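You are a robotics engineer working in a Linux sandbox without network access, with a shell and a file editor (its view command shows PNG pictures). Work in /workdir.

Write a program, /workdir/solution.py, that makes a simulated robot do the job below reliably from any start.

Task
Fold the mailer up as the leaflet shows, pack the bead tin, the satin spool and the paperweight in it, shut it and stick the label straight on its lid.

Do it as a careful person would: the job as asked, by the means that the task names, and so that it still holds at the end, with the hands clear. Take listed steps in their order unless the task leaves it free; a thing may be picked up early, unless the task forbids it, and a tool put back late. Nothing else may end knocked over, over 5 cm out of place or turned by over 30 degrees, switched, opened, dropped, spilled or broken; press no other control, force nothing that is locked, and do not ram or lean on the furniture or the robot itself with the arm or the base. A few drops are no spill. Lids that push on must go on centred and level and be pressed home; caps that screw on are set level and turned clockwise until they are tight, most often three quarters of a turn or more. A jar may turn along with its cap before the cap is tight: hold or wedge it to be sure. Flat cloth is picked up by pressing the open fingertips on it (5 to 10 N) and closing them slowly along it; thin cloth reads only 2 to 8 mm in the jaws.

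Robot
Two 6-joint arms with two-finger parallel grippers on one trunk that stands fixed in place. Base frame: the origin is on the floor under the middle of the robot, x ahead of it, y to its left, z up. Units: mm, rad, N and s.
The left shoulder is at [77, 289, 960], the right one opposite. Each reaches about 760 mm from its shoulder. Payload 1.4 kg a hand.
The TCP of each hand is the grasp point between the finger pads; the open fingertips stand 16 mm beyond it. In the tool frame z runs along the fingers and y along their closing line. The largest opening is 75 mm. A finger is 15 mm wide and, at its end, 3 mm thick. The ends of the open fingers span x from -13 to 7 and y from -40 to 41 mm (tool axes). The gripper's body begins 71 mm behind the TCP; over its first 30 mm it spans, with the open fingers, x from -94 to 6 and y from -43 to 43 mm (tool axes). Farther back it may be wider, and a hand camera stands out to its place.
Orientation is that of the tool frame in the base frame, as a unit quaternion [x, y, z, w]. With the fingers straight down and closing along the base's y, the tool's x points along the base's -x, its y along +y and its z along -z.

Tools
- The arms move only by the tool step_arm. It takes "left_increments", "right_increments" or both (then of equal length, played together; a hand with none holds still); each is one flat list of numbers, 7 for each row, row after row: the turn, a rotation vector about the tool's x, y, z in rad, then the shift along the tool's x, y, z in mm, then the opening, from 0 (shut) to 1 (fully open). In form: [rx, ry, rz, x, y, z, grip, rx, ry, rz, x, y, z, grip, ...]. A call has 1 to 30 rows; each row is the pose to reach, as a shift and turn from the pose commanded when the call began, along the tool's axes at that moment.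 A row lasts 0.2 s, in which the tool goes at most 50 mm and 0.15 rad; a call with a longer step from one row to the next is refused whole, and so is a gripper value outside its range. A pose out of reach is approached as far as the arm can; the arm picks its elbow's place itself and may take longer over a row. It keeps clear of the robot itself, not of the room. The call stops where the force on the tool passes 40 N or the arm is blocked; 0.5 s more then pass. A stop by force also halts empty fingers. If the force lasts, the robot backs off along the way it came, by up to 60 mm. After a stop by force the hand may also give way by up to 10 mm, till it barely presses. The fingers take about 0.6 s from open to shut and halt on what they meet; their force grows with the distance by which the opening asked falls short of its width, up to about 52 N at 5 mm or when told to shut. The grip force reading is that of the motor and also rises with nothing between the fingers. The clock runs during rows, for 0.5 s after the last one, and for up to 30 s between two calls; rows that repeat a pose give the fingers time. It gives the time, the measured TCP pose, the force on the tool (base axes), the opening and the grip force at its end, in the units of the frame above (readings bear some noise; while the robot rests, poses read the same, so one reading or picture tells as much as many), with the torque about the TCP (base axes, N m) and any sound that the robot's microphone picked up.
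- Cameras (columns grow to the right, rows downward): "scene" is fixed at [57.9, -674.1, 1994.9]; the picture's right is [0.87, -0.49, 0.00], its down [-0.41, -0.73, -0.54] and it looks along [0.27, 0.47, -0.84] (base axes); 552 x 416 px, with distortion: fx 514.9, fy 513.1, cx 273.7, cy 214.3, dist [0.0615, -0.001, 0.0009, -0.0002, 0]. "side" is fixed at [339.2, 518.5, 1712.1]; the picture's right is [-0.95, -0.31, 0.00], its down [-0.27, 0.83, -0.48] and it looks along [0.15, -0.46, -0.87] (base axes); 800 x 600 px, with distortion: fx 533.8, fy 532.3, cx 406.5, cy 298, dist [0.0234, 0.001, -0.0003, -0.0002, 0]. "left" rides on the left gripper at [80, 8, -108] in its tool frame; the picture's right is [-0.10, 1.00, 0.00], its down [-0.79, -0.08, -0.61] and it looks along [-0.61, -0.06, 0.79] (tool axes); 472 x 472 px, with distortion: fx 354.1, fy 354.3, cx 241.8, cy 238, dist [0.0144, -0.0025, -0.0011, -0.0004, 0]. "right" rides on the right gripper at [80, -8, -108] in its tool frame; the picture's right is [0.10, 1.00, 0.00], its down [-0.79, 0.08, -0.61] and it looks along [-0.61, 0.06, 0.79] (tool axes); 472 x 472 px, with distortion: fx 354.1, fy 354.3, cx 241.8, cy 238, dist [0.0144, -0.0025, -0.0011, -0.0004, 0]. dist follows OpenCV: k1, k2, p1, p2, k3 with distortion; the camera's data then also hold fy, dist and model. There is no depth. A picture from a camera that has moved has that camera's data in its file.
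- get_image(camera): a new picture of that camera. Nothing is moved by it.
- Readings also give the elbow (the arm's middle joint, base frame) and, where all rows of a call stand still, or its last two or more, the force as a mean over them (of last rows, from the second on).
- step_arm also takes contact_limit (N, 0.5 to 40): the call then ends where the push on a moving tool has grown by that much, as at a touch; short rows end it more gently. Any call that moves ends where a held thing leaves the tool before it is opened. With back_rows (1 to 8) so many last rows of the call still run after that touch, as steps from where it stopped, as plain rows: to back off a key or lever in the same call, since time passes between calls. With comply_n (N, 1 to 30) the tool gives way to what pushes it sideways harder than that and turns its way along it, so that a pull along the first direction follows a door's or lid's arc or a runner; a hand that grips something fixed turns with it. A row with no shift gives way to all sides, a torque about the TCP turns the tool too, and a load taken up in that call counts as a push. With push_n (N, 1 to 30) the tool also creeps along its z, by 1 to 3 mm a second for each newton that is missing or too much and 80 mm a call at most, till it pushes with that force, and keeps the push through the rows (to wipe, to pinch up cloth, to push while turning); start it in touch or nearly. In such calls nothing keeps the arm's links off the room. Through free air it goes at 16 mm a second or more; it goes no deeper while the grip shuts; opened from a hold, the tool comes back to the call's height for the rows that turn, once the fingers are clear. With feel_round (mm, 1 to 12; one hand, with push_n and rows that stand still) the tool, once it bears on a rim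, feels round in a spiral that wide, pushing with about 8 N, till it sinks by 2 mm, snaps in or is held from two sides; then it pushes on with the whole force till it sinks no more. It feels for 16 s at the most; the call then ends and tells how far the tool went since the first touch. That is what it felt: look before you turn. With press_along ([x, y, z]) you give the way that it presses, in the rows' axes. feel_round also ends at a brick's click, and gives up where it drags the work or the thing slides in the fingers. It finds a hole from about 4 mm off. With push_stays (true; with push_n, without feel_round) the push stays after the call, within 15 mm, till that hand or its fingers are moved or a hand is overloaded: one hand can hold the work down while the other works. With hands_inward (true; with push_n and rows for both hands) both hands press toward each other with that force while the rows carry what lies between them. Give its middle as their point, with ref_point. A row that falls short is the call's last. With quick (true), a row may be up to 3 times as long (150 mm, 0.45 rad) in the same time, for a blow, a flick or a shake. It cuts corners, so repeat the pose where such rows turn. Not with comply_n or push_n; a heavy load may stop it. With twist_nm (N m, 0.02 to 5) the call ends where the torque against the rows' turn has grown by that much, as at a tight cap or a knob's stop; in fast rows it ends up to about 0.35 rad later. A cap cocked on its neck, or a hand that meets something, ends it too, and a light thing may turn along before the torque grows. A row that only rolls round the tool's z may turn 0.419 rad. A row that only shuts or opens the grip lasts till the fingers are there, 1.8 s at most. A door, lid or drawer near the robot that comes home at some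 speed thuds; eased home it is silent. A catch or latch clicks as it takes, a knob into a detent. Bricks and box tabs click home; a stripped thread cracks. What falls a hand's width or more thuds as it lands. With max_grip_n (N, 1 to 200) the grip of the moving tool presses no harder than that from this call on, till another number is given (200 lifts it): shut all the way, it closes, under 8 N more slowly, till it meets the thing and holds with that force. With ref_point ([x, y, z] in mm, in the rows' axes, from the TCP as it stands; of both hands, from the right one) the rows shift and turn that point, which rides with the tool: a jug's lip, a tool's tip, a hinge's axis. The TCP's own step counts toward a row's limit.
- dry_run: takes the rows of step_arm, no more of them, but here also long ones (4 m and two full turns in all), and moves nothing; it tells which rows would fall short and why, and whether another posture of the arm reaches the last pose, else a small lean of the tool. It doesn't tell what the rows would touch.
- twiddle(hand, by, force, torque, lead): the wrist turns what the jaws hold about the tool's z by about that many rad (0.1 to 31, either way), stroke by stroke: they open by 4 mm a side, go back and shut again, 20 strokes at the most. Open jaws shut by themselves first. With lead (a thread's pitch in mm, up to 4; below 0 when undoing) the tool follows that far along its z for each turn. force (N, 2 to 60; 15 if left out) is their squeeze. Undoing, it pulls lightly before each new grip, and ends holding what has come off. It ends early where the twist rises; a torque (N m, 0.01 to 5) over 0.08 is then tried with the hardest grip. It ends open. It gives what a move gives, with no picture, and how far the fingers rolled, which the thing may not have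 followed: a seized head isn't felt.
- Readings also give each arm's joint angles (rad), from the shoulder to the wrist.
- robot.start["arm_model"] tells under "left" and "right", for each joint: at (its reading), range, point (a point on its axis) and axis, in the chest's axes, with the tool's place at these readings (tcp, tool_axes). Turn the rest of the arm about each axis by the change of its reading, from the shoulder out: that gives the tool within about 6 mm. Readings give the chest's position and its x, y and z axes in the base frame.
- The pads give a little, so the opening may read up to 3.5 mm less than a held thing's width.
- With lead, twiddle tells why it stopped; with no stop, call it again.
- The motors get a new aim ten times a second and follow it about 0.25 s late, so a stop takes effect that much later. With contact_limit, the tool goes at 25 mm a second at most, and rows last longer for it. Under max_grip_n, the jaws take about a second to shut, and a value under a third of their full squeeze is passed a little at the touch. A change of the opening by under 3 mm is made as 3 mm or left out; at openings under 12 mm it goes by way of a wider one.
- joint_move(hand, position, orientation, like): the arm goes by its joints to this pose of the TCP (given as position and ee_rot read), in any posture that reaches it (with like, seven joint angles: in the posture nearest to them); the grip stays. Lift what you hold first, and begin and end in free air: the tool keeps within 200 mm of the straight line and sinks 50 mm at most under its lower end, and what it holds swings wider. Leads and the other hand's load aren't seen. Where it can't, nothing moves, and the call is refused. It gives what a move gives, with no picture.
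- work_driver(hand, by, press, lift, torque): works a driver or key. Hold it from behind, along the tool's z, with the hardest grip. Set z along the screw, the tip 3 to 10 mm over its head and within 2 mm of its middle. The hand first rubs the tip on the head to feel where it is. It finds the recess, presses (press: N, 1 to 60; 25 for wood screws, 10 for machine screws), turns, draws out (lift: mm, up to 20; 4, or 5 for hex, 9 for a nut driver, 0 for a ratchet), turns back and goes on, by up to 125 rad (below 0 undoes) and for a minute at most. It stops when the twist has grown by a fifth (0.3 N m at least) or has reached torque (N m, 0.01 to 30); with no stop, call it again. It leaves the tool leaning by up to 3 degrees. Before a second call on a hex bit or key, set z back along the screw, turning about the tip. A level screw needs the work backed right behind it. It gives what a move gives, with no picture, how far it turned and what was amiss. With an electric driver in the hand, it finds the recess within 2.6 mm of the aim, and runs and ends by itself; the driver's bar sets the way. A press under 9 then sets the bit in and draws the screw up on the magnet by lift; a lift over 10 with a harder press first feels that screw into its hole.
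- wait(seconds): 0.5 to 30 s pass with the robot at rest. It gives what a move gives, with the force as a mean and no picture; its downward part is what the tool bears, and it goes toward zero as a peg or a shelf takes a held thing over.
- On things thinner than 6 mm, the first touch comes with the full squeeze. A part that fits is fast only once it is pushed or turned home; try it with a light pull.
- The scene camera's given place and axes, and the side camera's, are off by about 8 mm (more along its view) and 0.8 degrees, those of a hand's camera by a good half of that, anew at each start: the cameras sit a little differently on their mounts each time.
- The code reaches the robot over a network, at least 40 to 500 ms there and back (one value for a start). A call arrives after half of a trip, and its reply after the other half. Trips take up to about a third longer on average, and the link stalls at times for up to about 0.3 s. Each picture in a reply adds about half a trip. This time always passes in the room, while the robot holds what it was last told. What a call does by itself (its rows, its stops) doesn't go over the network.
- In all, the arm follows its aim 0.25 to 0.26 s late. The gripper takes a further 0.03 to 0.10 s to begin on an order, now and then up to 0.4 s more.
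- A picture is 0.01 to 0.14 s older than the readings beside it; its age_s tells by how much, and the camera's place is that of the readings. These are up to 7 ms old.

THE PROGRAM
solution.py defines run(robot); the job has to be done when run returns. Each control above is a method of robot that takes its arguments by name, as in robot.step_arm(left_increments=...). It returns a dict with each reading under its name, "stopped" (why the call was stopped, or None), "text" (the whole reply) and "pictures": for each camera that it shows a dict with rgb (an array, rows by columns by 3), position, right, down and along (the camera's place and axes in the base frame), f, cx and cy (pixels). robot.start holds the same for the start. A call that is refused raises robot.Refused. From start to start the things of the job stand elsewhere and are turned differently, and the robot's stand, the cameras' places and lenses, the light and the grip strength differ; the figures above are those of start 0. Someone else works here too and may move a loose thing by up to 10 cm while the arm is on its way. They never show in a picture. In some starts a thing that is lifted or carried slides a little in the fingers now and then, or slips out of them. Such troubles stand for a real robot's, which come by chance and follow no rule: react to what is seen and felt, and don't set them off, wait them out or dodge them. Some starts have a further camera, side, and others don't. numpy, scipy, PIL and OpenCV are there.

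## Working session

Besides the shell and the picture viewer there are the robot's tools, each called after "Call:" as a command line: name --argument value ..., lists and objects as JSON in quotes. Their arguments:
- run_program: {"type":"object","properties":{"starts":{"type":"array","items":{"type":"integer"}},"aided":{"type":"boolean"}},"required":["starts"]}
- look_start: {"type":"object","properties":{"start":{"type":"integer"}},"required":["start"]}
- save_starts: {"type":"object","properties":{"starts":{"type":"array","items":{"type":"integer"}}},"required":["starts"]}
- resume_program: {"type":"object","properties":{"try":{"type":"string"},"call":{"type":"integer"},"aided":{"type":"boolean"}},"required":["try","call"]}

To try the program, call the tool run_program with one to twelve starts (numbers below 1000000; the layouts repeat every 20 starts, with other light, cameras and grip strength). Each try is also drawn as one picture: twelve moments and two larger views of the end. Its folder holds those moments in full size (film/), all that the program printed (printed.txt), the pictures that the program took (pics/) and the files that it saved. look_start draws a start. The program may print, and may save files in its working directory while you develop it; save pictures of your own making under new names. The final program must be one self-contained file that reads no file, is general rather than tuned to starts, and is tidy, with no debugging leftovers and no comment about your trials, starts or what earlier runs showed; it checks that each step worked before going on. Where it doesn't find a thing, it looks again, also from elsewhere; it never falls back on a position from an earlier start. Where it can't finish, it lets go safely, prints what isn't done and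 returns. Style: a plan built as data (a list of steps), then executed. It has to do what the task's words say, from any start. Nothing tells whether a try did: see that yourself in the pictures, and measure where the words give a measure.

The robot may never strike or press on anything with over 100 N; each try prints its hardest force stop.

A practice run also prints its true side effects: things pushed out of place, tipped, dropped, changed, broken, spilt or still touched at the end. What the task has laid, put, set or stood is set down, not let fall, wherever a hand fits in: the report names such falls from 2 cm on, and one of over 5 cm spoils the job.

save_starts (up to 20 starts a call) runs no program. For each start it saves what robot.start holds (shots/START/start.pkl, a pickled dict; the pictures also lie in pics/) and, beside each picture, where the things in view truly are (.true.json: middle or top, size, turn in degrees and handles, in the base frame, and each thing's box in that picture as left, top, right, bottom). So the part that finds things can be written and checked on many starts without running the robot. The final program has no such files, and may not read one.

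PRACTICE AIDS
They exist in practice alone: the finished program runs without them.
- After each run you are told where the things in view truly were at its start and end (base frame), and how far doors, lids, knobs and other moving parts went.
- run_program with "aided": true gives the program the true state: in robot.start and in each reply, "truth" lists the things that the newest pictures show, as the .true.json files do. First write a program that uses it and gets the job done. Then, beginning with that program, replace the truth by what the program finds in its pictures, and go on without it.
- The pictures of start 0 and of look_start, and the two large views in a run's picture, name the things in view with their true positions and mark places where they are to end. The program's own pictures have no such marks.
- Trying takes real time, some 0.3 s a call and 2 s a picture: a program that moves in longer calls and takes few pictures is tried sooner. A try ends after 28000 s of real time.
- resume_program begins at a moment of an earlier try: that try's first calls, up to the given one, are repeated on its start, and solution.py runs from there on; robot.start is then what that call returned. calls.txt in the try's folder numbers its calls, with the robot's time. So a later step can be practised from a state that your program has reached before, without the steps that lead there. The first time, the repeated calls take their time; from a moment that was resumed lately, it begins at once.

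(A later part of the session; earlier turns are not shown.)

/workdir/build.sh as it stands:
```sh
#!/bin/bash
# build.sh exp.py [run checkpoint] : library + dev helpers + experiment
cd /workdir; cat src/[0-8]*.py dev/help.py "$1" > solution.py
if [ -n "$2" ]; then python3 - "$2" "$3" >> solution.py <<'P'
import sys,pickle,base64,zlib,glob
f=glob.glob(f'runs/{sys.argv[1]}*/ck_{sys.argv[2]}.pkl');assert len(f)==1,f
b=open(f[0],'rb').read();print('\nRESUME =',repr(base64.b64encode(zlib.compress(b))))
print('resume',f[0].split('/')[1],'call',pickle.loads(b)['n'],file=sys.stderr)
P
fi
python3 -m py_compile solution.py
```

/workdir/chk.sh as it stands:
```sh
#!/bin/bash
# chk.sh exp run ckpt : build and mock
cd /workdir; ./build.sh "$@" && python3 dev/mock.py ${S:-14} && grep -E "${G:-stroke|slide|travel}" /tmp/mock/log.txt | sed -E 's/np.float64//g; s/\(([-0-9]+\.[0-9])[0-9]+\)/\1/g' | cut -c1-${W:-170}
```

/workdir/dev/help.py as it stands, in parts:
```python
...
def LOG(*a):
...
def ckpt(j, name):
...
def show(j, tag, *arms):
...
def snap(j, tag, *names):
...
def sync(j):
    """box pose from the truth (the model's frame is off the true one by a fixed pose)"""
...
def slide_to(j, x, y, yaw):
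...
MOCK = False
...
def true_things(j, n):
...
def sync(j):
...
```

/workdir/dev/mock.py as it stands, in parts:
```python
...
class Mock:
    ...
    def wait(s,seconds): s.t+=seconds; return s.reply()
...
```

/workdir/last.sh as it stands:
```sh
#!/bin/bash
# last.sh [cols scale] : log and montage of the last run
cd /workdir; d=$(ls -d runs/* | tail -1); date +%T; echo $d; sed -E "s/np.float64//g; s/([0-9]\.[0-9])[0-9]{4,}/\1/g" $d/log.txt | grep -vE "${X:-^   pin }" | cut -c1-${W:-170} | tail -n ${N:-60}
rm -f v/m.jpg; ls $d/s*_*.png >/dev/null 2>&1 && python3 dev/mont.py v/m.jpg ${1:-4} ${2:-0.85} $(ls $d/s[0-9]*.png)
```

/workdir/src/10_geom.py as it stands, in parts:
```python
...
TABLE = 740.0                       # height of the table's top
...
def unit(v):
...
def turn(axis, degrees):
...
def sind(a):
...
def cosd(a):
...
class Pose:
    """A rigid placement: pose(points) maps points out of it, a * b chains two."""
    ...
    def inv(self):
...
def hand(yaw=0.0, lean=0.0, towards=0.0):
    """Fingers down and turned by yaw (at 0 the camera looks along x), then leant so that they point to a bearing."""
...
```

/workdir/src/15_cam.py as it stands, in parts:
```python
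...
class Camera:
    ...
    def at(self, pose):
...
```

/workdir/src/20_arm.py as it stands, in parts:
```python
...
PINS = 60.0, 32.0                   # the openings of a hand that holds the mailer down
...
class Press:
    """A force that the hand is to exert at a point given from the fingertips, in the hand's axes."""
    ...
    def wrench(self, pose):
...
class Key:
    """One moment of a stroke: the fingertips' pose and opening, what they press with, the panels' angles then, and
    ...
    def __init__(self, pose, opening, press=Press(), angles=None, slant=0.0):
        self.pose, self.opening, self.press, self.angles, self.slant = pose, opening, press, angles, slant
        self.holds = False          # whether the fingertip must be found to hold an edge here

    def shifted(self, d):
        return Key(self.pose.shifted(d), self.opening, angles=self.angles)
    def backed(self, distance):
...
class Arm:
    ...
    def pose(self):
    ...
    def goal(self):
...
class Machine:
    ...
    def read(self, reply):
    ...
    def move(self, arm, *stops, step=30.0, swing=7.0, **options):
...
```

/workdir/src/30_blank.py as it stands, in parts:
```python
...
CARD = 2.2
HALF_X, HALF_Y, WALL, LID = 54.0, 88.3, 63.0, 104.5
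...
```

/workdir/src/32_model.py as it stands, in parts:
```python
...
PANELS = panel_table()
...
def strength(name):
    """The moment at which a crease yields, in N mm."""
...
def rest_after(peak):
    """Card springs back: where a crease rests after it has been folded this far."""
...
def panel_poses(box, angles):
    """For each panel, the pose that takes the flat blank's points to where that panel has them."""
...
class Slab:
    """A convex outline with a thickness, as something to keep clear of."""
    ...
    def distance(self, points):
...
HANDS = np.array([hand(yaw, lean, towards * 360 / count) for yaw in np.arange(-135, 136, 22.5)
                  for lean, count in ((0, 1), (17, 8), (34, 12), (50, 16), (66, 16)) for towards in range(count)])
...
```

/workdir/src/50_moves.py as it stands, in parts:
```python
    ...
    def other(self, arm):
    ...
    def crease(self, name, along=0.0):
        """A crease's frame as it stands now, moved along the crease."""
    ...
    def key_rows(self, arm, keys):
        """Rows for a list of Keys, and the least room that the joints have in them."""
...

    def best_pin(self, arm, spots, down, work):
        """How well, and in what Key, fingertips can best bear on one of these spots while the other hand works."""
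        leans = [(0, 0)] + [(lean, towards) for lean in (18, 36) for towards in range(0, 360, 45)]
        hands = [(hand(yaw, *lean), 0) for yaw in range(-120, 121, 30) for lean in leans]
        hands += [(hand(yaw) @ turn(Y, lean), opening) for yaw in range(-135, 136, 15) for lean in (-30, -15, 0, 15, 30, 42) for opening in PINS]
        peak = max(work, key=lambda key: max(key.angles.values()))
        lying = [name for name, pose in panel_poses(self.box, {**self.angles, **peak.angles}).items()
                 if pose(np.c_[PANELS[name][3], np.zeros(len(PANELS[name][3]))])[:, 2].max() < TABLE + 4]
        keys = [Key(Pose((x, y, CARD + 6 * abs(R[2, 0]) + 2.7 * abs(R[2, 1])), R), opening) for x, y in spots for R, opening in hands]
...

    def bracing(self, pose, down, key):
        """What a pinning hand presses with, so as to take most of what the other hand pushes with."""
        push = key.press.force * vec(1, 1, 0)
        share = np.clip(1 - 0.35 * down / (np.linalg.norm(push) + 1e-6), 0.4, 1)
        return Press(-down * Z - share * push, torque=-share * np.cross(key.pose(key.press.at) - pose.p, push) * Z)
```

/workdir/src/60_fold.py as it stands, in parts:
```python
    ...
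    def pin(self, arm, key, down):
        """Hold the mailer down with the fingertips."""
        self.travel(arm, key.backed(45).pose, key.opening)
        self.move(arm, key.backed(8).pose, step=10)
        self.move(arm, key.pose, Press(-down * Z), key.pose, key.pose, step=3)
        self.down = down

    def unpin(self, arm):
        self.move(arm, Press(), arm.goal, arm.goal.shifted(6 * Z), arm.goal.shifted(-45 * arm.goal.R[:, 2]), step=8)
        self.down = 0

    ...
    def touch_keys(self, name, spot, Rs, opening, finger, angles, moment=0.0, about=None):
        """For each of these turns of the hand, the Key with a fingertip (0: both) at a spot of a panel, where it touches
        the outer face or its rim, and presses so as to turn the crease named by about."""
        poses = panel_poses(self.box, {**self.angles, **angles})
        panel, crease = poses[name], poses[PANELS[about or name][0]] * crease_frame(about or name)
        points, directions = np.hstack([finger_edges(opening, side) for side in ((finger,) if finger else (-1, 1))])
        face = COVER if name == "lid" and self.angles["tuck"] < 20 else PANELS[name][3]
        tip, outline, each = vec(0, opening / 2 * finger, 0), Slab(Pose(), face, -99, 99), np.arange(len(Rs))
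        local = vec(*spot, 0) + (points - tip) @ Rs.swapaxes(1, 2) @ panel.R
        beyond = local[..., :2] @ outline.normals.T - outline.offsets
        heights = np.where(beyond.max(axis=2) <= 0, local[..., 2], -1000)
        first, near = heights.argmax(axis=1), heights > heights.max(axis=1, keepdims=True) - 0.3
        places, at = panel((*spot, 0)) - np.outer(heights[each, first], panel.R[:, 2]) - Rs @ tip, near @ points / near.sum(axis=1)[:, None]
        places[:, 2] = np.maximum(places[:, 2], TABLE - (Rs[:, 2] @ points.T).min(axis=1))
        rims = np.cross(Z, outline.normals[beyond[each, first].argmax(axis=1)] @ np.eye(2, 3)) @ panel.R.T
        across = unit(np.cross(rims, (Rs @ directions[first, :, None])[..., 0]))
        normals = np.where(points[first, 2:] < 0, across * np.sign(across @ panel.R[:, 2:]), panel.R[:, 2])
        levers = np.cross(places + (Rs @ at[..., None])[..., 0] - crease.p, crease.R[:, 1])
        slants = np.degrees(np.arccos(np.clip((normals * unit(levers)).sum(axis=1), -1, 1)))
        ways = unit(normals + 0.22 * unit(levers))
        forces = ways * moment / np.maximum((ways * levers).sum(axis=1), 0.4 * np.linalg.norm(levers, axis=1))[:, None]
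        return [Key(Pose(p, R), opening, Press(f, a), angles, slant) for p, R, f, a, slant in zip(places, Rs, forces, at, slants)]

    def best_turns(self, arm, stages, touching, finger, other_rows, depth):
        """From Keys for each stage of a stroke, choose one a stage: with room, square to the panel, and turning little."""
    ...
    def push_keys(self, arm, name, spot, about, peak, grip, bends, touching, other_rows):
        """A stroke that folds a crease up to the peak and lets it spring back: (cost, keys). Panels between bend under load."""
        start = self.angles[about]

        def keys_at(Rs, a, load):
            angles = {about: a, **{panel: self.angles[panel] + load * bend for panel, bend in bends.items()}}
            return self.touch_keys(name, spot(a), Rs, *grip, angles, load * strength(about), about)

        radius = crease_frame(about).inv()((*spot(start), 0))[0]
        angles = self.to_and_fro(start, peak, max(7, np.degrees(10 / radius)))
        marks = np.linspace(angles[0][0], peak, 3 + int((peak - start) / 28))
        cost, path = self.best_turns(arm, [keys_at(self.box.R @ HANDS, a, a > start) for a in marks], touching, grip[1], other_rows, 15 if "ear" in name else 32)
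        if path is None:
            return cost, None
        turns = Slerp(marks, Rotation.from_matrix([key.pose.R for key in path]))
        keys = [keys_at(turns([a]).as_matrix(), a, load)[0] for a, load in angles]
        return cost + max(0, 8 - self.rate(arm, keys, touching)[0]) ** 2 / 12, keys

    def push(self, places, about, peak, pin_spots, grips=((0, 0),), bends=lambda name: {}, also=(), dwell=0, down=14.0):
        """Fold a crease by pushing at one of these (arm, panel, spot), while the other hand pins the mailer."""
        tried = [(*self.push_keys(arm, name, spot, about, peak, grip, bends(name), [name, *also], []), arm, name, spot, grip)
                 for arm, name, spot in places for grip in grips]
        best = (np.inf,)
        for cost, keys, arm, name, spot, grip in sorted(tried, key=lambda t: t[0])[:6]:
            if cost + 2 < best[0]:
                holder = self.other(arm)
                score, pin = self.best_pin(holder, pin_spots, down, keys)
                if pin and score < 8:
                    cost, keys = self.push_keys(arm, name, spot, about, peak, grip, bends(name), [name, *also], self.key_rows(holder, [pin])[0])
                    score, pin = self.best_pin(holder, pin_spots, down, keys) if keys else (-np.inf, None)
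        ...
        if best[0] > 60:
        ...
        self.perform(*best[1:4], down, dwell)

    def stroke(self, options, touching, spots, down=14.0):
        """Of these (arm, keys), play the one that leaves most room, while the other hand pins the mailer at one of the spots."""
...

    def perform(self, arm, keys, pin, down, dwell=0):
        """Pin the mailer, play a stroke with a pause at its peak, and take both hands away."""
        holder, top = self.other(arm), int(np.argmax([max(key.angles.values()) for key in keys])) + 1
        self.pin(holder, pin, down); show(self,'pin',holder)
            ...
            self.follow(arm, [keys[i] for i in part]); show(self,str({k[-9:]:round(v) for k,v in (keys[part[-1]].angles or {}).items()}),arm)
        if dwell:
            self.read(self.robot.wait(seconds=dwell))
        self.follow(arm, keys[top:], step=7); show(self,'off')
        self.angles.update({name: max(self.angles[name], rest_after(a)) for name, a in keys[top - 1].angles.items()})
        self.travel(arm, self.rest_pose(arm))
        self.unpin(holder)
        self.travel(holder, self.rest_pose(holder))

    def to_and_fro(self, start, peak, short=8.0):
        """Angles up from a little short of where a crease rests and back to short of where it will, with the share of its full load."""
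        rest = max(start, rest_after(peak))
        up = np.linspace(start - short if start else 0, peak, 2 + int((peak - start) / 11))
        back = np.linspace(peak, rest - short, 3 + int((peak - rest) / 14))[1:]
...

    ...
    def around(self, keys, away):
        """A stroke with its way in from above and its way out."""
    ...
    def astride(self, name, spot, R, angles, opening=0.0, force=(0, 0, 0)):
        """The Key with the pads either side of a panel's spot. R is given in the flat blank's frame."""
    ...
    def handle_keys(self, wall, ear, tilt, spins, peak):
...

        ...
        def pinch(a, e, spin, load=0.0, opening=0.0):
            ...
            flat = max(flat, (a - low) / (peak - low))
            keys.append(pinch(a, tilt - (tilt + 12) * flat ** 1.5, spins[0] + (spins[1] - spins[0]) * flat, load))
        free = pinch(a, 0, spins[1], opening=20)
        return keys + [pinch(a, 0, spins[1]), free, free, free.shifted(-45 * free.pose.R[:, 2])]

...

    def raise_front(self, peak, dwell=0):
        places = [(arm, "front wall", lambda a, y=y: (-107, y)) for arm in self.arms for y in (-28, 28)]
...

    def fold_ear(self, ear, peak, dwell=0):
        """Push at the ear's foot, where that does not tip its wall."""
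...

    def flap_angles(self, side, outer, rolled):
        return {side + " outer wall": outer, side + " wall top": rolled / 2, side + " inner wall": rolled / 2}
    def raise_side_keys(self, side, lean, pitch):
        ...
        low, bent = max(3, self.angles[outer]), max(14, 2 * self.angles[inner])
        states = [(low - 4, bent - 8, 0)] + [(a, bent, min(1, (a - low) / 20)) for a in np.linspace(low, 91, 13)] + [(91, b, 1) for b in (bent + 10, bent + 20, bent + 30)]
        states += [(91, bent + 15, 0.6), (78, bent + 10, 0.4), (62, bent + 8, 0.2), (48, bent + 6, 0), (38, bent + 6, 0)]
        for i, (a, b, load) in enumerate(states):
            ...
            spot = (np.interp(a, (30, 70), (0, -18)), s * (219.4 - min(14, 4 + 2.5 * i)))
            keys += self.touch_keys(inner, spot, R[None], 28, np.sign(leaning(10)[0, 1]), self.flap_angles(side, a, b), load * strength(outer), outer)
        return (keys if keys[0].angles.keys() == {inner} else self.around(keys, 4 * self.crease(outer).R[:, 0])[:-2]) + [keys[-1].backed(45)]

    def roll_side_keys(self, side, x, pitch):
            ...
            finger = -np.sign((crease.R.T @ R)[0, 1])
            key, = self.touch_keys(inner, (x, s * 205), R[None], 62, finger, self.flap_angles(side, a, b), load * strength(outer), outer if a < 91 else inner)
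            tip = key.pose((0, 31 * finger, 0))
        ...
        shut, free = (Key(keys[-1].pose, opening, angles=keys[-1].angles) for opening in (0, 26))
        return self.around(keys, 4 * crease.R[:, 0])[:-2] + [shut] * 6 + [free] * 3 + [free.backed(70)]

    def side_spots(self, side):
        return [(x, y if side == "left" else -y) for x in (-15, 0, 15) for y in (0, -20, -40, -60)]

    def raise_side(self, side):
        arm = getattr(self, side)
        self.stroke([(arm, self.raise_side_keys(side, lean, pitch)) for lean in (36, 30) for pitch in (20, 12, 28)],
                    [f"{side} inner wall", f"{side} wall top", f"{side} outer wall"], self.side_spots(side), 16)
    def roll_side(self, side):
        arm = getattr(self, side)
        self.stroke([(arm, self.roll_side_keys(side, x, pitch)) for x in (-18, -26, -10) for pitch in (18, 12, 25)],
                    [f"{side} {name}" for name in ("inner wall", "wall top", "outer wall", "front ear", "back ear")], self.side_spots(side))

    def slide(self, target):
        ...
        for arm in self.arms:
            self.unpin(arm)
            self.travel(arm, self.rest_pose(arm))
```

```bash
cd /workdir && python3 - <<'E'
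s=open('src/60_fold.py').read()
s=s.replace('''the outer face or its rim, and presses so as to turn the crease named by about."""''','''the face or its rim, and presses so as to turn the crease named by about. A moment below 0 is one on the inner face."""''')
s=s.replace('''        points, directions = np.hstack([finger_edges''','''        way = np.copysign(1, moment)
        panel = panel * Pose((0, 0, CARD * (way < 0)), np.diag([1, 1, way]))
        points, directions = np.hstack([finger_edges''')
s=s.replace("levers = np.cross(places + (Rs @ at[..., None])[..., 0] - crease.p, crease.R[:, 1])","levers = way * np.cross(places + (Rs @ at[..., None])[..., 0] - crease.p, crease.R[:, 1])")
s=s.replace("forces = ways * moment /","forces = ways * abs(moment) /")
s=s.replace('''        start = self.angles[about]

        def keys_at(Rs, a, load):
            angles = {about: a, **{panel: self.angles[panel] + load * bend for panel, bend in bends.items()}}
            return self.touch_keys(name, spot(a), Rs, *grip, angles, load * strength(about), about)
''','''        start = self.angles[about]
        moment = strength(about) * (1 if peak > start else -0.4)

        def keys_at(Rs, a, load):
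            angles = {about: a, **{panel: self.angles[panel] + load * bend for panel, bend in bends.items()}}
            return self.touch_keys(name, spot(a), Rs, *grip, angles, float(load) * moment, about)
''')
s=s.replace('''        marks = np.linspace(angles[0][0], peak, 3 + int((peak - start) / 28))
        cost, path = self.best_turns(arm, [keys_at(self.box.R @ HANDS, a, a > start) for a in marks], touching''','''        marks = np.linspace(min(angles)[0], max(angles)[0], 3 + int(abs(peak - start) / 28))
        loads = np.interp(marks, *np.transpose(sorted(angles[:np.argmax([load for _, load in angles]) + 1])))
        cost, path = self.best_turns(arm, [keys_at(self.box.R @ HANDS, *state) for state in zip(marks, loads)], touching''')
s=s.replace('''        keys = [keys_at(turns([a]).as_matrix(), a, load)[0] for a, load in angles]
''','''        keys = [keys_at(turns([a]).as_matrix(), a, load)[0] for a, load in angles]
        keys[[a for a, _ in angles].index(peak)].peak = True
''')
s=s.replace('''holder, top = self.other(arm), int(np.argmax([max(key.angles.values()) for key in keys])) + 1''','''holder, top = self.other(arm), [key.peak for key in keys].index(True) + 1''')
s=s.replace('''        rest = max(start, rest_after(peak))
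        up = np.linspace''','''        if peak < start:
            out = [(a, np.clip((a - start) / (peak - start), 0, 1)) for a in np.linspace(start + short, peak, 6)]
            return out + out[-2:0:-1]
        rest = max(start, rest_after(peak))
        up = np.linspace''')
s=s.replace('''            keys.append(pinch(a, tilt - (tilt + 12) * flat ** 1.5, spins[0] + (spins[1] - spins[0]) * flat, load))
''','''            keys.append(pinch(a, tilt - (tilt + 12) * flat ** 1.5, spins[0] + (spins[1] - spins[0]) * flat, load))
            keys[-1].peak = a == peak
''')
s=s.replace('''self.flap_angles(side, a, b), load * strength(outer), outer)
''','''self.flap_angles(side, a, b), load * strength(outer), outer)
            keys[-1].peak = b == bent + 30
''')
s=s.replace('''        return self.around(keys, 4 * crease.R[:, 0])[:-2] + [shut] * 6 + [free] * 3''','''        free.peak = True
        return self.around(keys, 4 * crease.R[:, 0])[:-2] + [shut] * 6 + [free] * 3''')
s=s.replace('''    def fold_ear(self''','''    def open_lid(self, by, bend):
        """Push the lid back from the inside. The back wall gives way with it."""
        places = [(arm, "lid", lambda a, y=arm.side * y: (255, y)) for arm in self.arms for y in (20, 45)]
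        self.push(places, "back wall", self.angles["back wall"] - by, [(x, y) for x in (-15, 15) for y in (-180, -130, -40, 40, 130, 180)],
                  bends=lambda name: {"lid": -bend}, also=["tuck"], down=10)

    def square_back(self):
        """Push the back wall upright at the lid's root, which leaves the lid's own crease as it is."""
        places = [(arm, "lid", lambda a, x=x, y=arm.side * 62: (x, y)) for arm in self.arms for x in (132, 146)]
        self.push(places, "back wall", 95, [(x, y) for x in (-15, 15) for y in (-180, -130, -40, 40, 130, 180)],
                  also=["left lid wing", "right lid wing"], down=10)

    def fold_ear(self''')
s=s.replace("for lean in (36, 30) for pitch in (20, 12, 28)]","for lean in (36, 30) for pitch in (20, 12, 28, 34)]").replace("for pitch in (18, 12, 25)]","for pitch in (18, 12, 25, 32)]")
open('src/60_fold.py','w').write(s)
s=open('src/20_arm.py').read()
s=s.replace('''        self.holds = False          # whether the fingertip must be found to hold an edge here
''','''        self.holds = False          # whether the fingertip must be found to hold an edge here
        self.peak = False           # whether the stroke has done its work here
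''')
open('src/20_arm.py','w').write(s)
E
cat > dev/e4.py <<'E'
def experiment(j):
    global PARTS; PARTS=2
    true_things(j,14)
    j.open_lid(18,25); snap(j,'o'); sync(j)
    if MOCK: j.angles.update({'back wall':68,'lid':-6})
    j.square_back(); snap(j,'b'); sync(j)
    if MOCK: j.angles['back wall']=89
    j.raise_front(95); snap(j,'f'); sync(j); ckpt(j,'square')
    if MOCK: j.angles['front wall']=89
    PARTS=4
    j.raise_side('right'); snap(j,'s'); sync(j); ckpt(j,'rside')
    if not MOCK and j.angles['right outer wall']<30: return
    PARTS=8
    j.roll_side('right'); snap(j,'r'); sync(j); ckpt(j,'rroll')
E
time G='push|stroke|slide|travel' W=200 ./chk.sh dev/e4.py 056 rightfrontear
```

```text
mock t 195 ok
  push back wall 59 [(0.0), (0.0), (0.1), (0.1)] 0.036464535228851985 ('lid', (0, 0), 15.5) ('left', (33.5, 'left lid wing'), 'slant', [3, 4, 3])
  push back wall 95 [(53.6), (47.0), (42.0), (36.2)] 36.70817370894373 ('lid', (0, 0), 12.8) ('right', (0.8, 'right lid wing'), 'slant', [3, 11])
  push front wall 95 [(0.1), (0.0), (0.1), (0.0), (0.0), (0.2), (0.0), (0.3)] 0.010662497901616273 ('front wall', (24, 1), 15.6) ('right', (32.7, 'trunk'), 'slant', [1])
  stroke ['right inner wall', 'right wall top', 'right outer wall'] (-5.8, 0) (-5.8, 'board') [(-6, 'board', 0), (-6, 'board', 1), (-6, 'board', 2), (-6, 'board', 3), (-6, 'board', 4), (-6, 'board', 5
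  stroke ['right inner wall', 'right wall top', 'right outer wall', 'right front ear', 'right back ear'] (-0.6, 0) (12.3, 'tuck') [(18, 'right wall top', 10), (13, 'front wall', 2), (13, 'front wall',resume 056_start14 call 241

real	1m9.735s
user	1m10.532s
sys	0m0.288s
```

Call:
resume_program --try "056_start14" --call 241 --aided true

```text
start 14: the program ran to its end; ended at 891 s after 33 calls; force stops 0; side effects: none; picture: runs/057_start14/film.png
truly, at the start (base frame, mm): mailer middle [356.0, 108.0, 741.0], turned -88.0 degrees; bead tin middle [399.0, -214.0, 758.0], turned -74.0 degrees; mailer inside top [360.0, 108.0, 743.0], turned -88.0 degrees; satin spool middle [312.0, -230.0, 758.0], turned -74.0 degrees; paperweight middle [482.0, -185.0, 758.0], turned -68.0 degrees; label middle [371.0, 424.0, 815.0], turned -107.0 degrees; mailer left outer wall middle [352.0, 228.0, 741.0], turned to -0.0 degrees (shut 90.0, open 0.0); mailer left wall top middle [350.0, 263.0, 741.0], turned to 0.0 degrees (shut 90.0, open 0.0); mailer left front ear middle [268.0, 213.0, 741.0], turned to -0.0 degrees (shut 90.0, open 0.0); mailer left back ear middle [436.0, 220.0, 741.0], turned to 0.0 degrees (shut 90.0, open 0.0); mailer front wall middle [271.0, 105.0, 741.0], turned to 0.0 degrees (shut 90.0, open 0.0); mailer left inner wall middle [349.0, 297.0, 741.0], turned to 0.0 degrees (shut 90.0, open 0.0); mailer back wall middle [442.0, 111.0, 741.0], turned to -0.0 degrees (shut 90.0, open 0.0); mailer left lid wing middle [522.0, 215.0, 741.0], turned to 0.0 degrees (shut 90.0, open 0.0); mailer lid middle [526.0, 115.0, 741.0], turned to -0.0 degrees (shut 90.0, open 0.0); mailer right outer wall middle [361.0, -12.0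, 741.0], turned to -0.0 degrees (shut 90.0, open 0.0)
truly, at the end (base frame, mm): mailer middle [380.0, 86.0, 742.0], turned -86.0 degrees; bead tin middle [399.0, -214.0, 758.0], turned -74.0 degrees; satin spool middle [312.0, -230.0, 758.0], turned -74.0 degrees; paperweight middle [482.0, -185.0, 758.0], turned -68.0 degrees; label middle [371.0, 424.0, 815.0], turned -107.0 degrees; label feeder middle [408.0, 412.0, 777.0], turned -107.0 degrees; mailer left inner wall middle [368.0, 275.0, 742.0], turned to 0.4 degrees (shut 90.0, open 0.0); mailer left lid wing middle [417.0, 189.0, 856.0], turned to 0.0 degrees (shut 90.0, open 0.0); mailer left wall top middle [370.0, 241.0, 742.0], turned to -0.4 degrees (shut 90.0, open 0.0); mailer left outer wall middle [373.0, 206.0, 742.0], turned to -0.0 degrees (shut 90.0, open 0.0); order picking board middle [398.0, -209.0, 744.0], turned -74.0 degrees; mailer left front ear middle [346.0, 169.0, 771.0], turned to 89.8 degrees (shut 90.0, open 0.0); mailer left back ear middle [406.0, 171.0, 772.0], turned to 94.6 degrees (shut 90.0, open 0.0); mailer tuck flap middle [404.0, 88.0, 933.0], turned to 0.1 degrees (shut 90.0, open 0.0); mailer lid middle [424.0, 89.0, 855.0], turned to 15.5 degrees (shut 90.0, open 0.0); mailer front wall middle [328.0, 83.0, 773.0], turned to 92.4 degrees (shut 90.0, open 0.0)
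truly, parts that move: mailer left outer wall turns from 90 (shut) to 0 (open) degrees: -0 at the start, -0.1 to 0.7 on the way, -0 at the end; mailer left wall top turns from 90 (shut) to 0 (open) degrees: 0 at the start, -0.4 to 1 on the way, -0.4 at the end; mailer left front ear turns from 90 (shut) to 0 (open) degrees: -0 at the start, -22.5 to 150.8 on the way, 89.8 at the end; mailer left back ear turns from 90 (shut) to 0 (open) degrees: 0 at the start, -5.8 to 159.5 on the way, 94.6 at the end; mailer front wall turns from 90 (shut) to 0 (open) degrees: 0 at the start, 0 to 92.5 on the way, 92.4 at the end; mailer left inner wall turns from 90 (shut) to 0 (open) degrees: 0 at the start, 0 to 1 on the way, 0.4 at the end; mailer back wall turns from 90 (shut) to 0 (open) degrees: -0 at the start, -0 to 92.6 on the way, 88.3 at the end; mailer left lid wing turns from 90 (shut) to 0 (open) degrees: 0 at the start, 0 to 0 on the way, 0 at the end
EXC
```

```bash
cd /workdir && N=60 X='^   pin |^[0-9]+ pin|push|stroke' W=190 ./last.sh 3 0.9
```

```text
03:32:58
runs/057_start14
246 {'back wall': 69, 'lid': 4} l at[110.6 44.8 192.6] err[0.3 -0.2 -1.4] felt[0.2 -0.1 -0. ] op0.0 | M380,88,742 4 t0 Lbe=94.7 lid=11.9
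247 {'back wall': 59, 'lid': -10} l at[171.6 44.1 162.2] err[-0.1 -0.9 -1.5] felt[0.5 0. -0.2] op0.0 | M380,88,742 4 t0 lid=9.6
248 off | M380,88,742 4 t0 
252 snap o | M380,88,742 4 t0 Lfe=89.8
  state fw=82 bw=65 lid=10 Lfe=90 Lbe=95 Rfe=90 Rbe=99
257 {'back wall': 83} r at[66.5 -61.3 77.8] err[-1.  0.7 -1.1] felt[1.3 0.9 -0.6] op0.0 | M380,87,741 4 t0 lid=11.3 bw=83.5
258 {'back wall': 95} r at[50. -60.4 79.4] err[-0.8 1.6 -0.6] felt[-0.6 -0.3 -0.3] op0.0 | M380,87,741 4 t0 lid=14.8 bw=92.6
259 off | M380,87,742 4 t0 bw=88.5
263 snap b | M380,86,741 4 t0 
  state fw=82 bw=88 lid=16 Lfe=90 Lbe=95 Rfe=90 Rbe=99
268 {'ront wall': 83} r at[-52.5 28.3 61.5] err[-1.1 0.3 1.2] felt[-0.1 -0.  0.5] op23.9 | M380,86,742 4 t0 fw=83.7
269 {'ront wall': 95} r at[-44.1 27.9 60.8] err[-3.6 -0.1 0.1] felt[2.1 0.5 -0.6] op24.2 | M380,86,742 4 t0 fw=92.5
270 off | M380,86,742 4 t0 
274 snap f | M380,86,742 4 t0 
  state fw=92 bw=88 lid=16 Lfe=90 Lbe=95 Rfe=90 Rbe=99
== ckpt square call 274 t 890.5
ent call last):
  File "solution.py", line 1263, in run
    experiment(j)
    ~~~~~~~~~~^^^
  File "solution.py", line 1314, in experiment
    j.raise_side('right'); snap(j,'s'); sync(j); ckpt(j,'rside')
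    ~~~~~~~~~~~~^^^^^^^^^
  File "solution.py", line 1140, in raise_side
    ~~~~~~~~~~~^^^^^^^^^^^^^^^^^^^^^^^^^^^^^^^^^^^^^^^^^^^^^^^^^^^^^^^^^^^^^^^^^^^^^^^^^^^^^^^^^^^^^^^^^^^^^^^^^^^^^
                [f"{side} inner wall", f"{side} wall top", f"{side} outer wall"], self.side_spots(side), 16)
                ^^^^^^^^^^^^^^^^^^^^^^^^^^^^^^^^^^^^^^^^^^^^^^^^^^^^^^^^^^^^^^^^^^^^^^^^^^^^^^^^^^^^^^^^^^^^
    raise Failed(f"there is no room to fold the {touching[0]}")
<run_path>.Failed: there is no room to fold the right inner wall
```

```bash
cd /workdir && python3 - <<'E'
s=open('src/60_fold.py').read()
i=s.index('    def open_lid(self'); k=s.index('    def square_back(self')
s=s[:i]+s[k:]
s=s.replace("[(91, b, 1) for b in (bent + 10, bent + 20, bent + 30)]","[(91, bent + 10, 1)]").replace("keys[-1].peak = b == bent + 30","keys[-1].peak = a == 91 and b > bent")
s=s.replace("states += [(91, bent + 15, 0.6), (78, bent + 10, 0.4), (62, bent + 8, 0.2), (48, bent + 6, 0), (38, bent + 6, 0)]","states += [(78, bent + 5, 0.6), (62, bent + 3, 0.3), (48, bent, 0), (38, bent, 0)]")
s=s.replace("[free] * 3 + [free.backed(70)]","[free] * 3 + [free.shifted(45 * Z - 25 * free.pose.R[:, 2])]")
s=s.replace("for pitch in (20, 12, 28, 34)]","for pitch in (20, 28, 34)]").replace("for pitch in (18, 12, 25, 32)]","for pitch in (20, 26, 32, 37)]")
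open('src/60_fold.py','w').write(s)
E
cat > dev/e4.py <<'E'
def experiment(j):
    global PARTS; PARTS=2
    true_things(j,14); j.things['board'].high=10; snap(j,'a')
    slide_to(j,385,106,4); snap(j,'a'); sync(j); ckpt(j,'left')
    PARTS=4
    j.raise_side('right'); snap(j,'s'); sync(j); ckpt(j,'rside')
    if not MOCK and j.angles['right outer wall']<30: return
    PARTS=8
    j.roll_side('right'); snap(j,'r'); sync(j); ckpt(j,'rroll')
E
time G='push|stroke|slide|travel|  pin' W=200 ./chk.sh dev/e4.py 057 square
```

```text
mock t 132 ok
  slide left 22.624071171105292 [  0.  180.    3.8] [-0.5  0.9  0. ] [ 0.2  0.1 -1. ]
  slide right 26.4 [   0.  -180.     2.2] [1.  0.3 0. ] [ 0.  0. -1.]
   pin left [ 0.  20.   5.8] 0 [0.9 0.1 0.4] [ 0.4 -0.4 -0.8] twist 0.4 (1, 'front wall')
   pin left [ 0.  20.   5.8] 0 [0.9 0.1 0.4] [ 0.4 -0.4 -0.8] twist 0.4 (1, 'front wall')
   pin left [ 0.  20.   5.8] 0 [0.9 0.1 0.4] [ 0.4 -0.4 -0.8] twist 0.4 (1, 'front wall')
   pin left [ 0.  20.   5.8] 0 [0.9 0.1 0.4] [ 0.4 -0.4 -0.8] twist 0.4 (1, 'front wall')
   pin left [ 0.  20.   5.8] 0 [0.9 0.1 0.4] [ 0.4 -0.4 -0.8] twist 0.4 (1, 'front wall')
  stroke ['right inner wall', 'right wall top', 'right outer wall'] (-3.4, 2) (10.8, 'board') [(11, 'board', 2), (11, 'board', 5), (5, 'tuck', 1), (5, 'tuck', 4), (1, 'tuck', 0), (1, 'tuck', 3)]
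   pin left [-15.   60.    5.7] 0 [-1.  0.  0.] [-0.  -0.6 -0.8] twist 0.94 (2, 'left front ear')
   pin left [-15.   60.    5.7] 0 [-1.  0.  0.] [-0.  -0.6 -0.8] twist 0.94 (2, 'left front ear')
   pin left [-15.   60.    5.7] 0 [-1.  0.  0.] [-0.  -0.6 -0.8] twist 0.94 (2, 'left front ear')
   pin left [-15.   60.    5.7] 0 [-1.  0.  0.] [-0.  -0.6 -0.8] twist 0.94 (2, 'left front ear')
   pin left [-15.   60.    5.7] 0 [-1.  0.  0.] [-0.  -0.6 -0.8] twist 0.94 (2, 'left front ear')
  stroke ['right inner wall', 'right wall top', 'right outer wall', 'right front ear', 'right back ear'] (-5.2, 2) (-1.6, 'tuck') [(0, 'front wall', 3), (0, 'tuck', 11), (-2, 'tuck', 2), (-2, 'front wresume 057_start14 call 274

real	1m24.127s
user	1m23.170s
sys	0m0.493s
```

```bash
cd /workdir && python3 - <<'E'
s=open('src/50_moves.py').read()
i=s.index('    def best_pin(self'); k=s.index('    def bracing(self')
s=s[:i]+'''    def pins(self, spots, down, work):
        """Keys in which fingertips bear on one of these spots, each with how near the work comes to shifting it."""
        leans = [(0, 0)] + [(lean, towards) for lean in (18, 36) for towards in range(0, 360, 45)]
        hands = [(hand(yaw, *lean), 0) for yaw in range(-120, 121, 30) for lean in leans]
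        hands += [(hand(yaw) @ turn(Y, lean), opening) for yaw in range(-135, 136, 15) for lean in (-30, -15, 0, 15, 30, 42) for opening in PINS]
        keys = [Key(Pose((x, y, CARD + 6 * abs(R[2, 0]) + 2.7 * abs(R[2, 1])), R), opening) for x, y in spots for R, opening in hands]
        tips = np.array([key.pose(np.outer((-0.5, 0.5), Y) * key.opening) for key in keys])
        on_card = np.min([Slab(Pose(), PANELS[name][3], -99, 99).distance(tips) for name in self.lying(work)], axis=0).max(axis=1) < -7
        places, forces = np.array([key.pose(key.press.at) for key in work]), np.array([key.press.force for key in work])
        strain = np.abs(np.cross(places - self.box(tips.mean(axis=1))[:, None], forces)[..., 2]).max(axis=1)
        strain /= down * np.array([20 + key.opening / 2 for key in keys])
        for wall in (name for name in PANELS if PANELS[name][0] == "floor"):
            edge = self.crease(wall)
            lifting = (np.cross(places - edge.p, forces) @ edge.R[:, 1]).max()
            strain = np.maximum(strain, lifting / (160 + 0.7 * down * np.maximum(0, -edge.inv()(self.box(tips))[..., 0]).mean(axis=1)))
        return [(Key(self.box * keys[i].pose, keys[i].opening), strain[i]) for i in np.nonzero(on_card & (strain < 1.15))[0]]

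    def pinches(self, arm):
        """Keys in which a hand takes the standing front wall by its faces, as for pins."""
        keys = [self.astride("front wall", (-103, arm.side * y), turn(Y, -90) @ hand(yaw) @ turn(Y, lean), {}, 22)
                for y in (15, 35, 52) for yaw in (-90, 90) for lean in (-30, -15, 0, 15, 30, 45)]
        for key in keys:
            key.pinch = True
        return [(key, 0.0) for key in keys]

    def lying(self, work):
        """The panels that stay flat on the table during a stroke."""
        poses = panel_poses(self.box, {**self.angles, **next(key for key in work if key.peak).angles})
        return [name for name, pose in poses.items() if pose(np.c_[PANELS[name][3], np.zeros(len(PANELS[name][3]))])[:, 2].max() < TABLE + 4]

    def best_pin(self, arm, spots, down, work):
        """How well, and in what Key, a hand can best hold the mailer while the other works: at a spot, or else by the front wall."""
        options = self.pins(spots, down, work) if spots else self.pinches(arm)
        if not options:
            return -np.inf, None
        rows, joints = self.key_rows(arm, [key.backed(up) for up in (0, 45) for key, _ in options])
        fit = np.nonzero(joints.reshape(2, -1).min(axis=0) > 0.1)[0]
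        if not len(fit):
            return -np.inf, None
        keys, strain = zip(*[options[i] for i in fit])
        hardest = max(work, key=lambda key: np.linalg.norm(key.press.force[:2]))
        rows = [(*rows[i][:2], self.bracing(key.pose, down, hardest).wrench(key.pose)) for i, key in zip(fit, keys)]
        work_rows, touching = self.key_rows(self.other(arm), work)[0], self.lying(work) + ["front wall"] * (not spots)
        rooms = [self.room(arm, rows, key.angles, touching, [] if i else work_rows) for i, key in enumerate(work[::4] + [key for key in work if key.peak])]
        room = np.min([gaps for room in rooms for gaps in room.values()], axis=0)
        score = np.minimum(room, 16) + 0.05 * room - 6 * np.array(strain)
        score -= [10 * (1 + key.pose.R[2, 2]) + 0.08 * max(0, arm.side * (self.box.p[1] - key.pose.p[1])) for key in keys]
        best = score.argmax()
        P = self.box.inv() * keys[best].pose; LOG('   pin', arm.name, P.p, keys[best].opening, P.R[:, 0], P.R[:, 2], 'twist', round(strain[best], 2), min((round(g[best]), n) for r in rooms for n, g in r.items()))
        return score[best], keys[best]

'''+s[k:]
open('src/50_moves.py','w').write(s)
s=open('src/20_arm.py').read()
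s=s.replace('''        self.peak = False  ''','''        self.pinch = False          # whether the fingers are to shut here
        self.peak = False  ''')
open('src/20_arm.py','w').write(s)
s=open('src/60_fold.py').read()
s=s.replace('''        self.move(arm, key.pose, Press(-down * Z), key.pose, key.pose, step=3)
''','''        if key.pinch:
            self.move(arm, key.pose, key.pose, 0.0, *[key.pose] * 4, step=4)
        self.move(arm, key.pose, Press(-down * Z), key.pose, key.pose, step=3)
''')
s=s.replace('''        self.move(arm, Press(), arm.goal, arm.goal.shifted(6 * Z), arm.goal.shifted(-45 * arm.goal.R[:, 2]), step=8)
''','''        if key.pinch:
            self.move(arm, Press(), arm.goal, arm.goal, key.opening, *[arm.goal] * 3)
        self.move(arm, Press(), arm.goal, arm.goal.shifted(6 * Z), arm.goal.shifted(-45 * arm.goal.R[:, 2]), step=8)
''').replace("def unpin(self, arm):","def unpin(self, arm, key):").replace("self.unpin(holder)","self.unpin(holder, pin)").replace("            self.unpin(arm)","            self.unpin(arm, Key(arm.goal, PINS[1]))")
s=s.replace('''f"{side} outer wall"], self.side_spots(side), 16)''','''f"{side} outer wall"], None, 8)''').replace('''"back ear")], self.side_spots(side))''','''"back ear")], None, 8)''')
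i=s.index('    def side_spots(self'); k=s.index('    def raise_side(self, side)')
s=s[:i]+s[k:]
s=s.replace("key, = self.touch_keys(inner, (x, s * 205),","key, = self.touch_keys(inner, (x, s * np.interp(b, (110, 180), (205, 192))),")
open('src/60_fold.py','w').write(s)
E
time G='push|stroke|travel|  pin' W=200 ./chk.sh dev/e4.py 057 square
```

```text
mock t 132 ok
   pin left [-52.3  29.5  40.5] 22 [ 0.  -0.9  0.5] [-0.  -0.5 -0.9] twist 0.0 (2, 'left front ear')
   pin left [-52.3  29.5  40.5] 22 [ 0.  -0.9  0.5] [-0.  -0.5 -0.9] twist 0.0 (2, 'left front ear')
   pin left [-52.3  29.5  40.5] 22 [ 0.  -0.9  0.5] [-0.  -0.5 -0.9] twist 0.0 (2, 'left front ear')
   pin left [-52.3  29.5  40.5] 22 [ 0.  -0.9  0.5] [-0.  -0.5 -0.9] twist 0.0 (2, 'left front ear')
  stroke ['right inner wall', 'right wall top', 'right outer wall'] (0.6, 2) (10.8, 'board') [(11, 'board', 2), (11, 'board', 5), (5, 'tuck', 1), (5, 'tuck', 4), (1, 'tuck', 0), (1, 'tuck', 3)]
   pin left [-52.3  46.5  40.5] 22 [ 0.  -0.9  0.5] [-0.  -0.5 -0.9] twist 0.0 (0, 'left front ear')
   pin left [-52.3  46.5  40.5] 22 [ 0.  -0.9  0.5] [-0.  -0.5 -0.9] twist 0.0 (0, 'left front ear')
   pin left [-52.3  46.5  40.5] 22 [ 0.  -0.9  0.5] [-0.  -0.5 -0.9] twist 0.0 (0, 'left front ear')
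  stroke ['right inner wall', 'right wall top', 'right outer wall', 'right front ear', 'right back ear'] (-1.4, 6) (5.1, 'front wall') [(5, 'front wall', 6), (5, 'front wall', 3), (3, 'front wall', 7)resume 057_start14 call 274

real	0m7.939s
user	0m8.062s
sys	0m0.080s
```

Call:
resume_program --try "057_start14" --call 274 --aided true

```text
start 14: the program ran to its end; ended at 981 s after 34 calls; force stops 0; side effects: order box front is still touched; order box right inner is still touched; order box left front ear is still touched; picture: runs/058_start14/film.png
truly, at the start (base frame, mm): mailer middle [356.0, 108.0, 741.0], turned -88.0 degrees; bead tin middle [399.0, -214.0, 758.0], turned -74.0 degrees; mailer inside top [360.0, 108.0, 743.0], turned -88.0 degrees; satin spool middle [312.0, -230.0, 758.0], turned -74.0 degrees; paperweight middle [482.0, -185.0, 758.0], turned -68.0 degrees; label middle [371.0, 424.0, 815.0], turned -107.0 degrees; mailer left outer wall middle [352.0, 228.0, 741.0], turned to -0.0 degrees (shut 90.0, open 0.0); mailer left wall top middle [350.0, 263.0, 741.0], turned to 0.0 degrees (shut 90.0, open 0.0); mailer left front ear middle [268.0, 213.0, 741.0], turned to -0.0 degrees (shut 90.0, open 0.0); mailer left back ear middle [436.0, 220.0, 741.0], turned to 0.0 degrees (shut 90.0, open 0.0); mailer front wall middle [271.0, 105.0, 741.0], turned to 0.0 degrees (shut 90.0, open 0.0); mailer left inner wall middle [349.0, 297.0, 741.0], turned to 0.0 degrees (shut 90.0, open 0.0); mailer back wall middle [442.0, 111.0, 741.0], turned to -0.0 degrees (shut 90.0, open 0.0); mailer left lid wing middle [522.0, 215.0, 741.0], turned to 0.0 degrees (shut 90.0, open 0.0); mailer lid middle [526.0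, 115.0, 741.0], turned to -0.0 degrees (shut 90.0, open 0.0); mailer right outer wall middle [361.0, -12.0, 741.0], turned to -0.0 degrees (shut 90.0, open 0.0)
truly, at the end (base frame, mm): mailer middle [387.0, 93.0, 743.0], turned -88.0 degrees; bead tin middle [399.0, -214.0, 758.0], turned -74.0 degrees; satin spool middle [312.0, -230.0, 758.0], turned -74.0 degrees; paperweight middle [482.0, -185.0, 758.0], turned -68.0 degrees; label middle [371.0, 424.0, 815.0], turned -107.0 degrees; mailer right inner wall middle [395.0, -84.0, 775.0], turned to 44.4 degrees (shut 90.0, open 0.0); mailer front wall middle [334.0, 91.0, 774.0], turned to 90.9 degrees (shut 90.0, open 0.0); mailer right wall top middle [394.0, -61.0, 750.0], turned to 3.1 degrees (shut 90.0, open 0.0); mailer right outer wall middle [392.0, -27.0, 747.0], turned to 3.7 degrees (shut 90.0, open 0.0); mailer right front ear middle [361.0, 8.0, 774.0], turned to 90.0 degrees (shut 90.0, open 0.0); mailer right lid wing middle [452.0, -2.0, 859.0], turned to -0.7 degrees (shut 90.0, open 0.0); mailer left outer wall middle [382.0, 213.0, 742.0], turned to 1.5 degrees (shut 90.0, open 0.0); mailer right back ear middle [426.0, 14.0, 778.0], turned to 98.8 degrees (shut 90.0, open 0.0); mailer back wall middle [446.0, 96.0, 774.0], turned to 80.4 degrees (shut 90.0, open 0.0); mailer lid middle [448.0, 98.0, 857.0], turned to 13.6 degrees (shut 90.0, open 0.0); order picking board middle [398.0, -209.0, 744.0], turned -74.0 degrees
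truly, parts that move: mailer left outer wall turns from 90 (shut) to 0 (open) degrees: -0 at the start, -0.1 to 1.5 on the way, 1.5 at the end; mailer left wall top turns from 90 (shut) to 0 (open) degrees: 0 at the start, -0.4 to 0.7 on the way, -0.2 at the end; mailer left front ear turns from 90 (shut) to 0 (open) degrees: -0 at the start, -0 to 90.3 on the way, 84.2 at the end; mailer left back ear turns from 90 (shut) to 0 (open) degrees: 0 at the start, 0 to 94.7 on the way, 94.4 at the end; mailer front wall turns from 90 (shut) to 0 (open) degrees: 0 at the start, 0 to 92.5 on the way, 90.9 at the end; mailer left inner wall turns from 90 (shut) to 0 (open) degrees: 0 at the start, 0 to 0.5 on the way, 0.2 at the end; mailer back wall turns from 90 (shut) to 0 (open) degrees: -0 at the start, -0 to 92.6 on the way, 80.4 at the end; mailer left lid wing turns from 90 (shut) to 0 (open) degrees: 0 at the start, 0 to 0 on the way, 0 at the end
EXC
```

```bash
cd /workdir && N=60 X='^   pin |push|stroke' W=230 ./last.sh 3 0.9 | sed -E "s/'(t )?outer wall'/o/; s/' ?(ht )?wall top'/t/; s/'?nner wall'/i/; s/'uter wall'/o/"
```

```text
03:41:30
runs/058_start14
275 snap a | M380,86,742 4 t0 Lfe=89.8 Lbe=94.6 lid=15.5 fw=92.4
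  state fw=92 bw=88? lid=16 Lfe=90 Lbe=95 Rfe=90? Rbe=99?
  slide left 22.6 [  0.  180.    3.8] [-0.5  0.9  0. ] [ 0.2  0.1 -1. ]
  slide right 26.4 [   0.  -180.     2.2] [1.  0.3 0. ] [ 0.  0. -1.]
   lag [ 1.6  6.  -0. ] [ 1.   5.9 -0. ]
   lag [ 0.2  0.1 -0. ] [-0.   0.5 -0. ]
   lag [ 0.2  0.1 -0. ] [-0.   0.5 -0. ]
  state fw=92 bw=87 lid=15 Lfe=90 Lbe=95 Rfe=90 Rbe=99
  state fw=92 bw=87 lid=15 Lfe=90 Lbe=95 Rfe=90 Rbe=99
289 snap a | M385,104,741 4 t0 
  state fw=92 bw=87 lid=15 Lfe=90 Lbe=95 Rfe=90 Rbe=99
== ckpt left call 289 t 922.3
293 pin l at[-43.9 27.8 51.1] err[8.5 -1.7 10.5] felt[ 0.2 -2. -11.8] op2.8 | M390,104,742 5 t0 Lfe=86.0 bw=85.0 Rfe=90.0 Rbe=98.9
295 caught r at[ -2.6 -167.6  42.7] err[-2.6 30.8 7.7] felt[0.4 5.9 -3.8] op24.2 | M390,103,742 5 t0 Riw=53.6 Rwt=12.4 Row=3.4 Rlidwg=0.9
298 caught r at[ -1.1 -158.  44. ] err[-1.1 40.4 9. ] felt[0.1 3.3 -1.9] op23.9 | M388,94,743 3 t1 Low=1.1 fw=91.3 Riw=82.2 Row=1.3
301 caught r at[ -0.4 -157.8  43.5] err[-0.4 40.6 8.6] felt[0.  3.4 -2.3] op23.9 | M388,95,743 3 t1 Lfe=84.9 bw=83.8 Riw=87.3 Rwt=10.7 Row=-1.5 Rlidwg=-0.4
304 caught r at[ -1. -159.9  38.6] err[-1. 38.4 3.7] felt[-0.1 3.5 -1.2] op24.2 | M388,94,743 3 t1 bw=82.2 Riw=74.8 Row=8.8
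307 caught r at[ 0.2 -159.6  48.8] err[0.2 38.7 13.9] felt[0.5 3.9 -4.1] op23.9 | M388,94,743 3 t1 bw=80.8 Riw=81.8 Row=1.4
ync(j); ckpt(j,'rside')
    ~~~~~~~~~~~~^^^^^^^^^
  File "solution.py", line 1151, in raise_side
    ~~~~~~~~~~~^^^^^^^^^^^^^^^^^^^^^^^^^^^^^^^^^^^^^^^^^^^^^^^^^^^^^^^^^^^^^^^^^^^^^^^^^^^^^^^^^^^^^^^^^^^^^^^^^
                [f"{side} inner wall", f"{side} wall top", f"{side} outer wall"], None, 8)
                ^^^^^^^^^^^^^^^^^^^^^^^^^^^^^^^^^^^^^^^^^^^^^^^^^^^^^^^^^^^^^^^^^^^^^^^^^^
    self.perform(*options[best[1]], best[2], down)
    ~~~~~~~~~~~~^^^^^^^^^^^^^^^^^^^^^^^^^^^^^^^^^^
  File "solution.py", line 1009, in perform
    first = self.enter(arm, keys)
  File "solution.py", line 1003, in enter
    raise Failed("the card's edge keeps slipping off the finger")
<run_path>.Failed: the card's edge keeps slipping off the finger
```

```bash
cd /workdir && python3 - <<'E'
s=open('src/60_fold.py').read()
s=s.replace('''            angles = {about: a, **{panel: self.angles[panel] + load * bend for panel, bend in bends.items()}}
            return self.touch_keys(name, spot(a), Rs''','''            angles = {about: a, **bends(a, load)}
            return self.touch_keys(name, spot, Rs''').replace("(*spot(start), 0)","(*spot, 0)").replace("bends=lambda name: {}, also","bends=lambda a, load: {}, also").replace("bends(name), [name","bends, [name")
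s=s.replace('''        if dwell:
            self.read(self.robot.wait(seconds=dwell))
''','''        if dwell:
            self.insist(arm, keys[top - 1])
            self.read(self.robot.wait(seconds=dwell))
''')
s=s.replace('''    def perform(self''','''    def insist(self, arm, key):
        """Press on, by some newtons, where the card has held the fingertip short of its place."""
        way, extra = unit(key.press.force), 0.0
        for _ in range(4):
            lag = (key.pose.p - arm.pose.p) @ way
            if lag < 2.5 or extra > 35:
                break
            extra += min(lag, 15)
            self.move(arm, *[key.pose.shifted(extra * way)] * 2, step=4); show(self,'insist',arm)

    def perform(self''')
i=s.index('    def raise_front(self'); k=s.index('    def flap_angles(self')
s=s[:i]+'''    def flap_spots(self):
        return [(x, s * y) for x in (-15, 15) for y in (40, 130, 160, 185) for s in (-1, 1)]

    def raise_front(self, peak, dwell=0):
        places = [(arm, "front wall", (-107, y)) for arm in self.arms for y in (-28, 28)]
        self.push(places, "front wall", peak, self.flap_spots(), ((24, 1), (24, -1)), dwell=dwell, down=20)

    def lift_back(self, peak):
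        """Push at the tuck flap, as long as the lid hangs over the back wall."""
        places = [(arm, "lid", (x, arm.side * 55)) for arm in self.arms for x in (238, 250)]
        self.push(places, "back wall", peak, self.flap_spots(), bends=lambda a, load: {"lid": self.angles["lid"] + 8 * load}, also=["tuck"])

    def raise_back(self, peak, dwell=0):
        """Push at the lid's root. The lid comes to lie on the front wall, which bends it back."""
        def bends(a, load):
            root, front = HALF_X + WALL * cosd(a), self.angles["front wall"]
            over = np.degrees(np.arctan2(WALL * (sind(front) - sind(a)) + 3, -HALF_X - WALL * cosd(front) - root)) % 360
            return {"lid": min(self.angles["lid"], over - a) if a > 120 else self.angles["lid"]}

        places = [(arm, "lid", (x, arm.side * y)) for arm in self.arms for x, y in ((130, 62), (142, 62), (130, 40))]
        self.push(places, "back wall", peak, self.flap_spots(), bends=bends, also=["left lid wing", "right lid wing"], dwell=dwell, down=18)

    def fold_ear(self, ear, peak, dwell=0):
        """Push at the ear's foot, where that does not tip its wall."""
        x, y = np.sign(PANELS[ear][1])
        self.push([(arm, ear, (x * 63, y * 127)) for arm in self.arms], ear, peak, self.flap_spots(), dwell=dwell, down=12)

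'''+s[k:]
open('src/60_fold.py','w').write(s)
E
cat > dev/e4.py <<'E'
def experiment(j):
    global PARTS; PARTS=3
    true_things(j,14)
    j.raise_front(170,12); snap(j,'f'); sync(j); ckpt(j,'front')
    if j.angles['front wall']<70: return
    j.lift_back(122); snap(j,'b'); sync(j); ckpt(j,'lift')
    PARTS=5
    j.raise_back(170,12); snap(j,'b'); sync(j); ckpt(j,'back')
E
time G='push|stroke|travel' W=200 ./chk.sh dev/e4.py 048 fstart
```

```text
mock t 145 ok
  push front wall 170 [(1.6), (0.2), (1.9), (0.2), (0.2), (2.1), (0.2), (3.2)] 1.7686787273011404 ('front wall', (24, 1), 10.3) ('right', (21.9, 'floor'), 'slant', [1, 1, 1, 1, 1, 1])
  push back wall 122 [(9.2), (7.9), (19.8), inf] 8.810654105281897 ('lid', (0, 0), 11.6) ('left', (18.7, 'left lid wing'), 'slant', [39, 22, 3, 22, 39])
  push back wall 170 [(46.7), (39.8), inf, (28.2), (39.0), inf] 30.10563320347099 ('lid', (0, 0), 9.8) ('right', (-2.0, 'right lid wing'), 'slant', [13, 1, 1, 15, 1, 11])resume 048_start14 call 128

real	0m23.505s
user	0m25.717s
sys	0m0.515s
```

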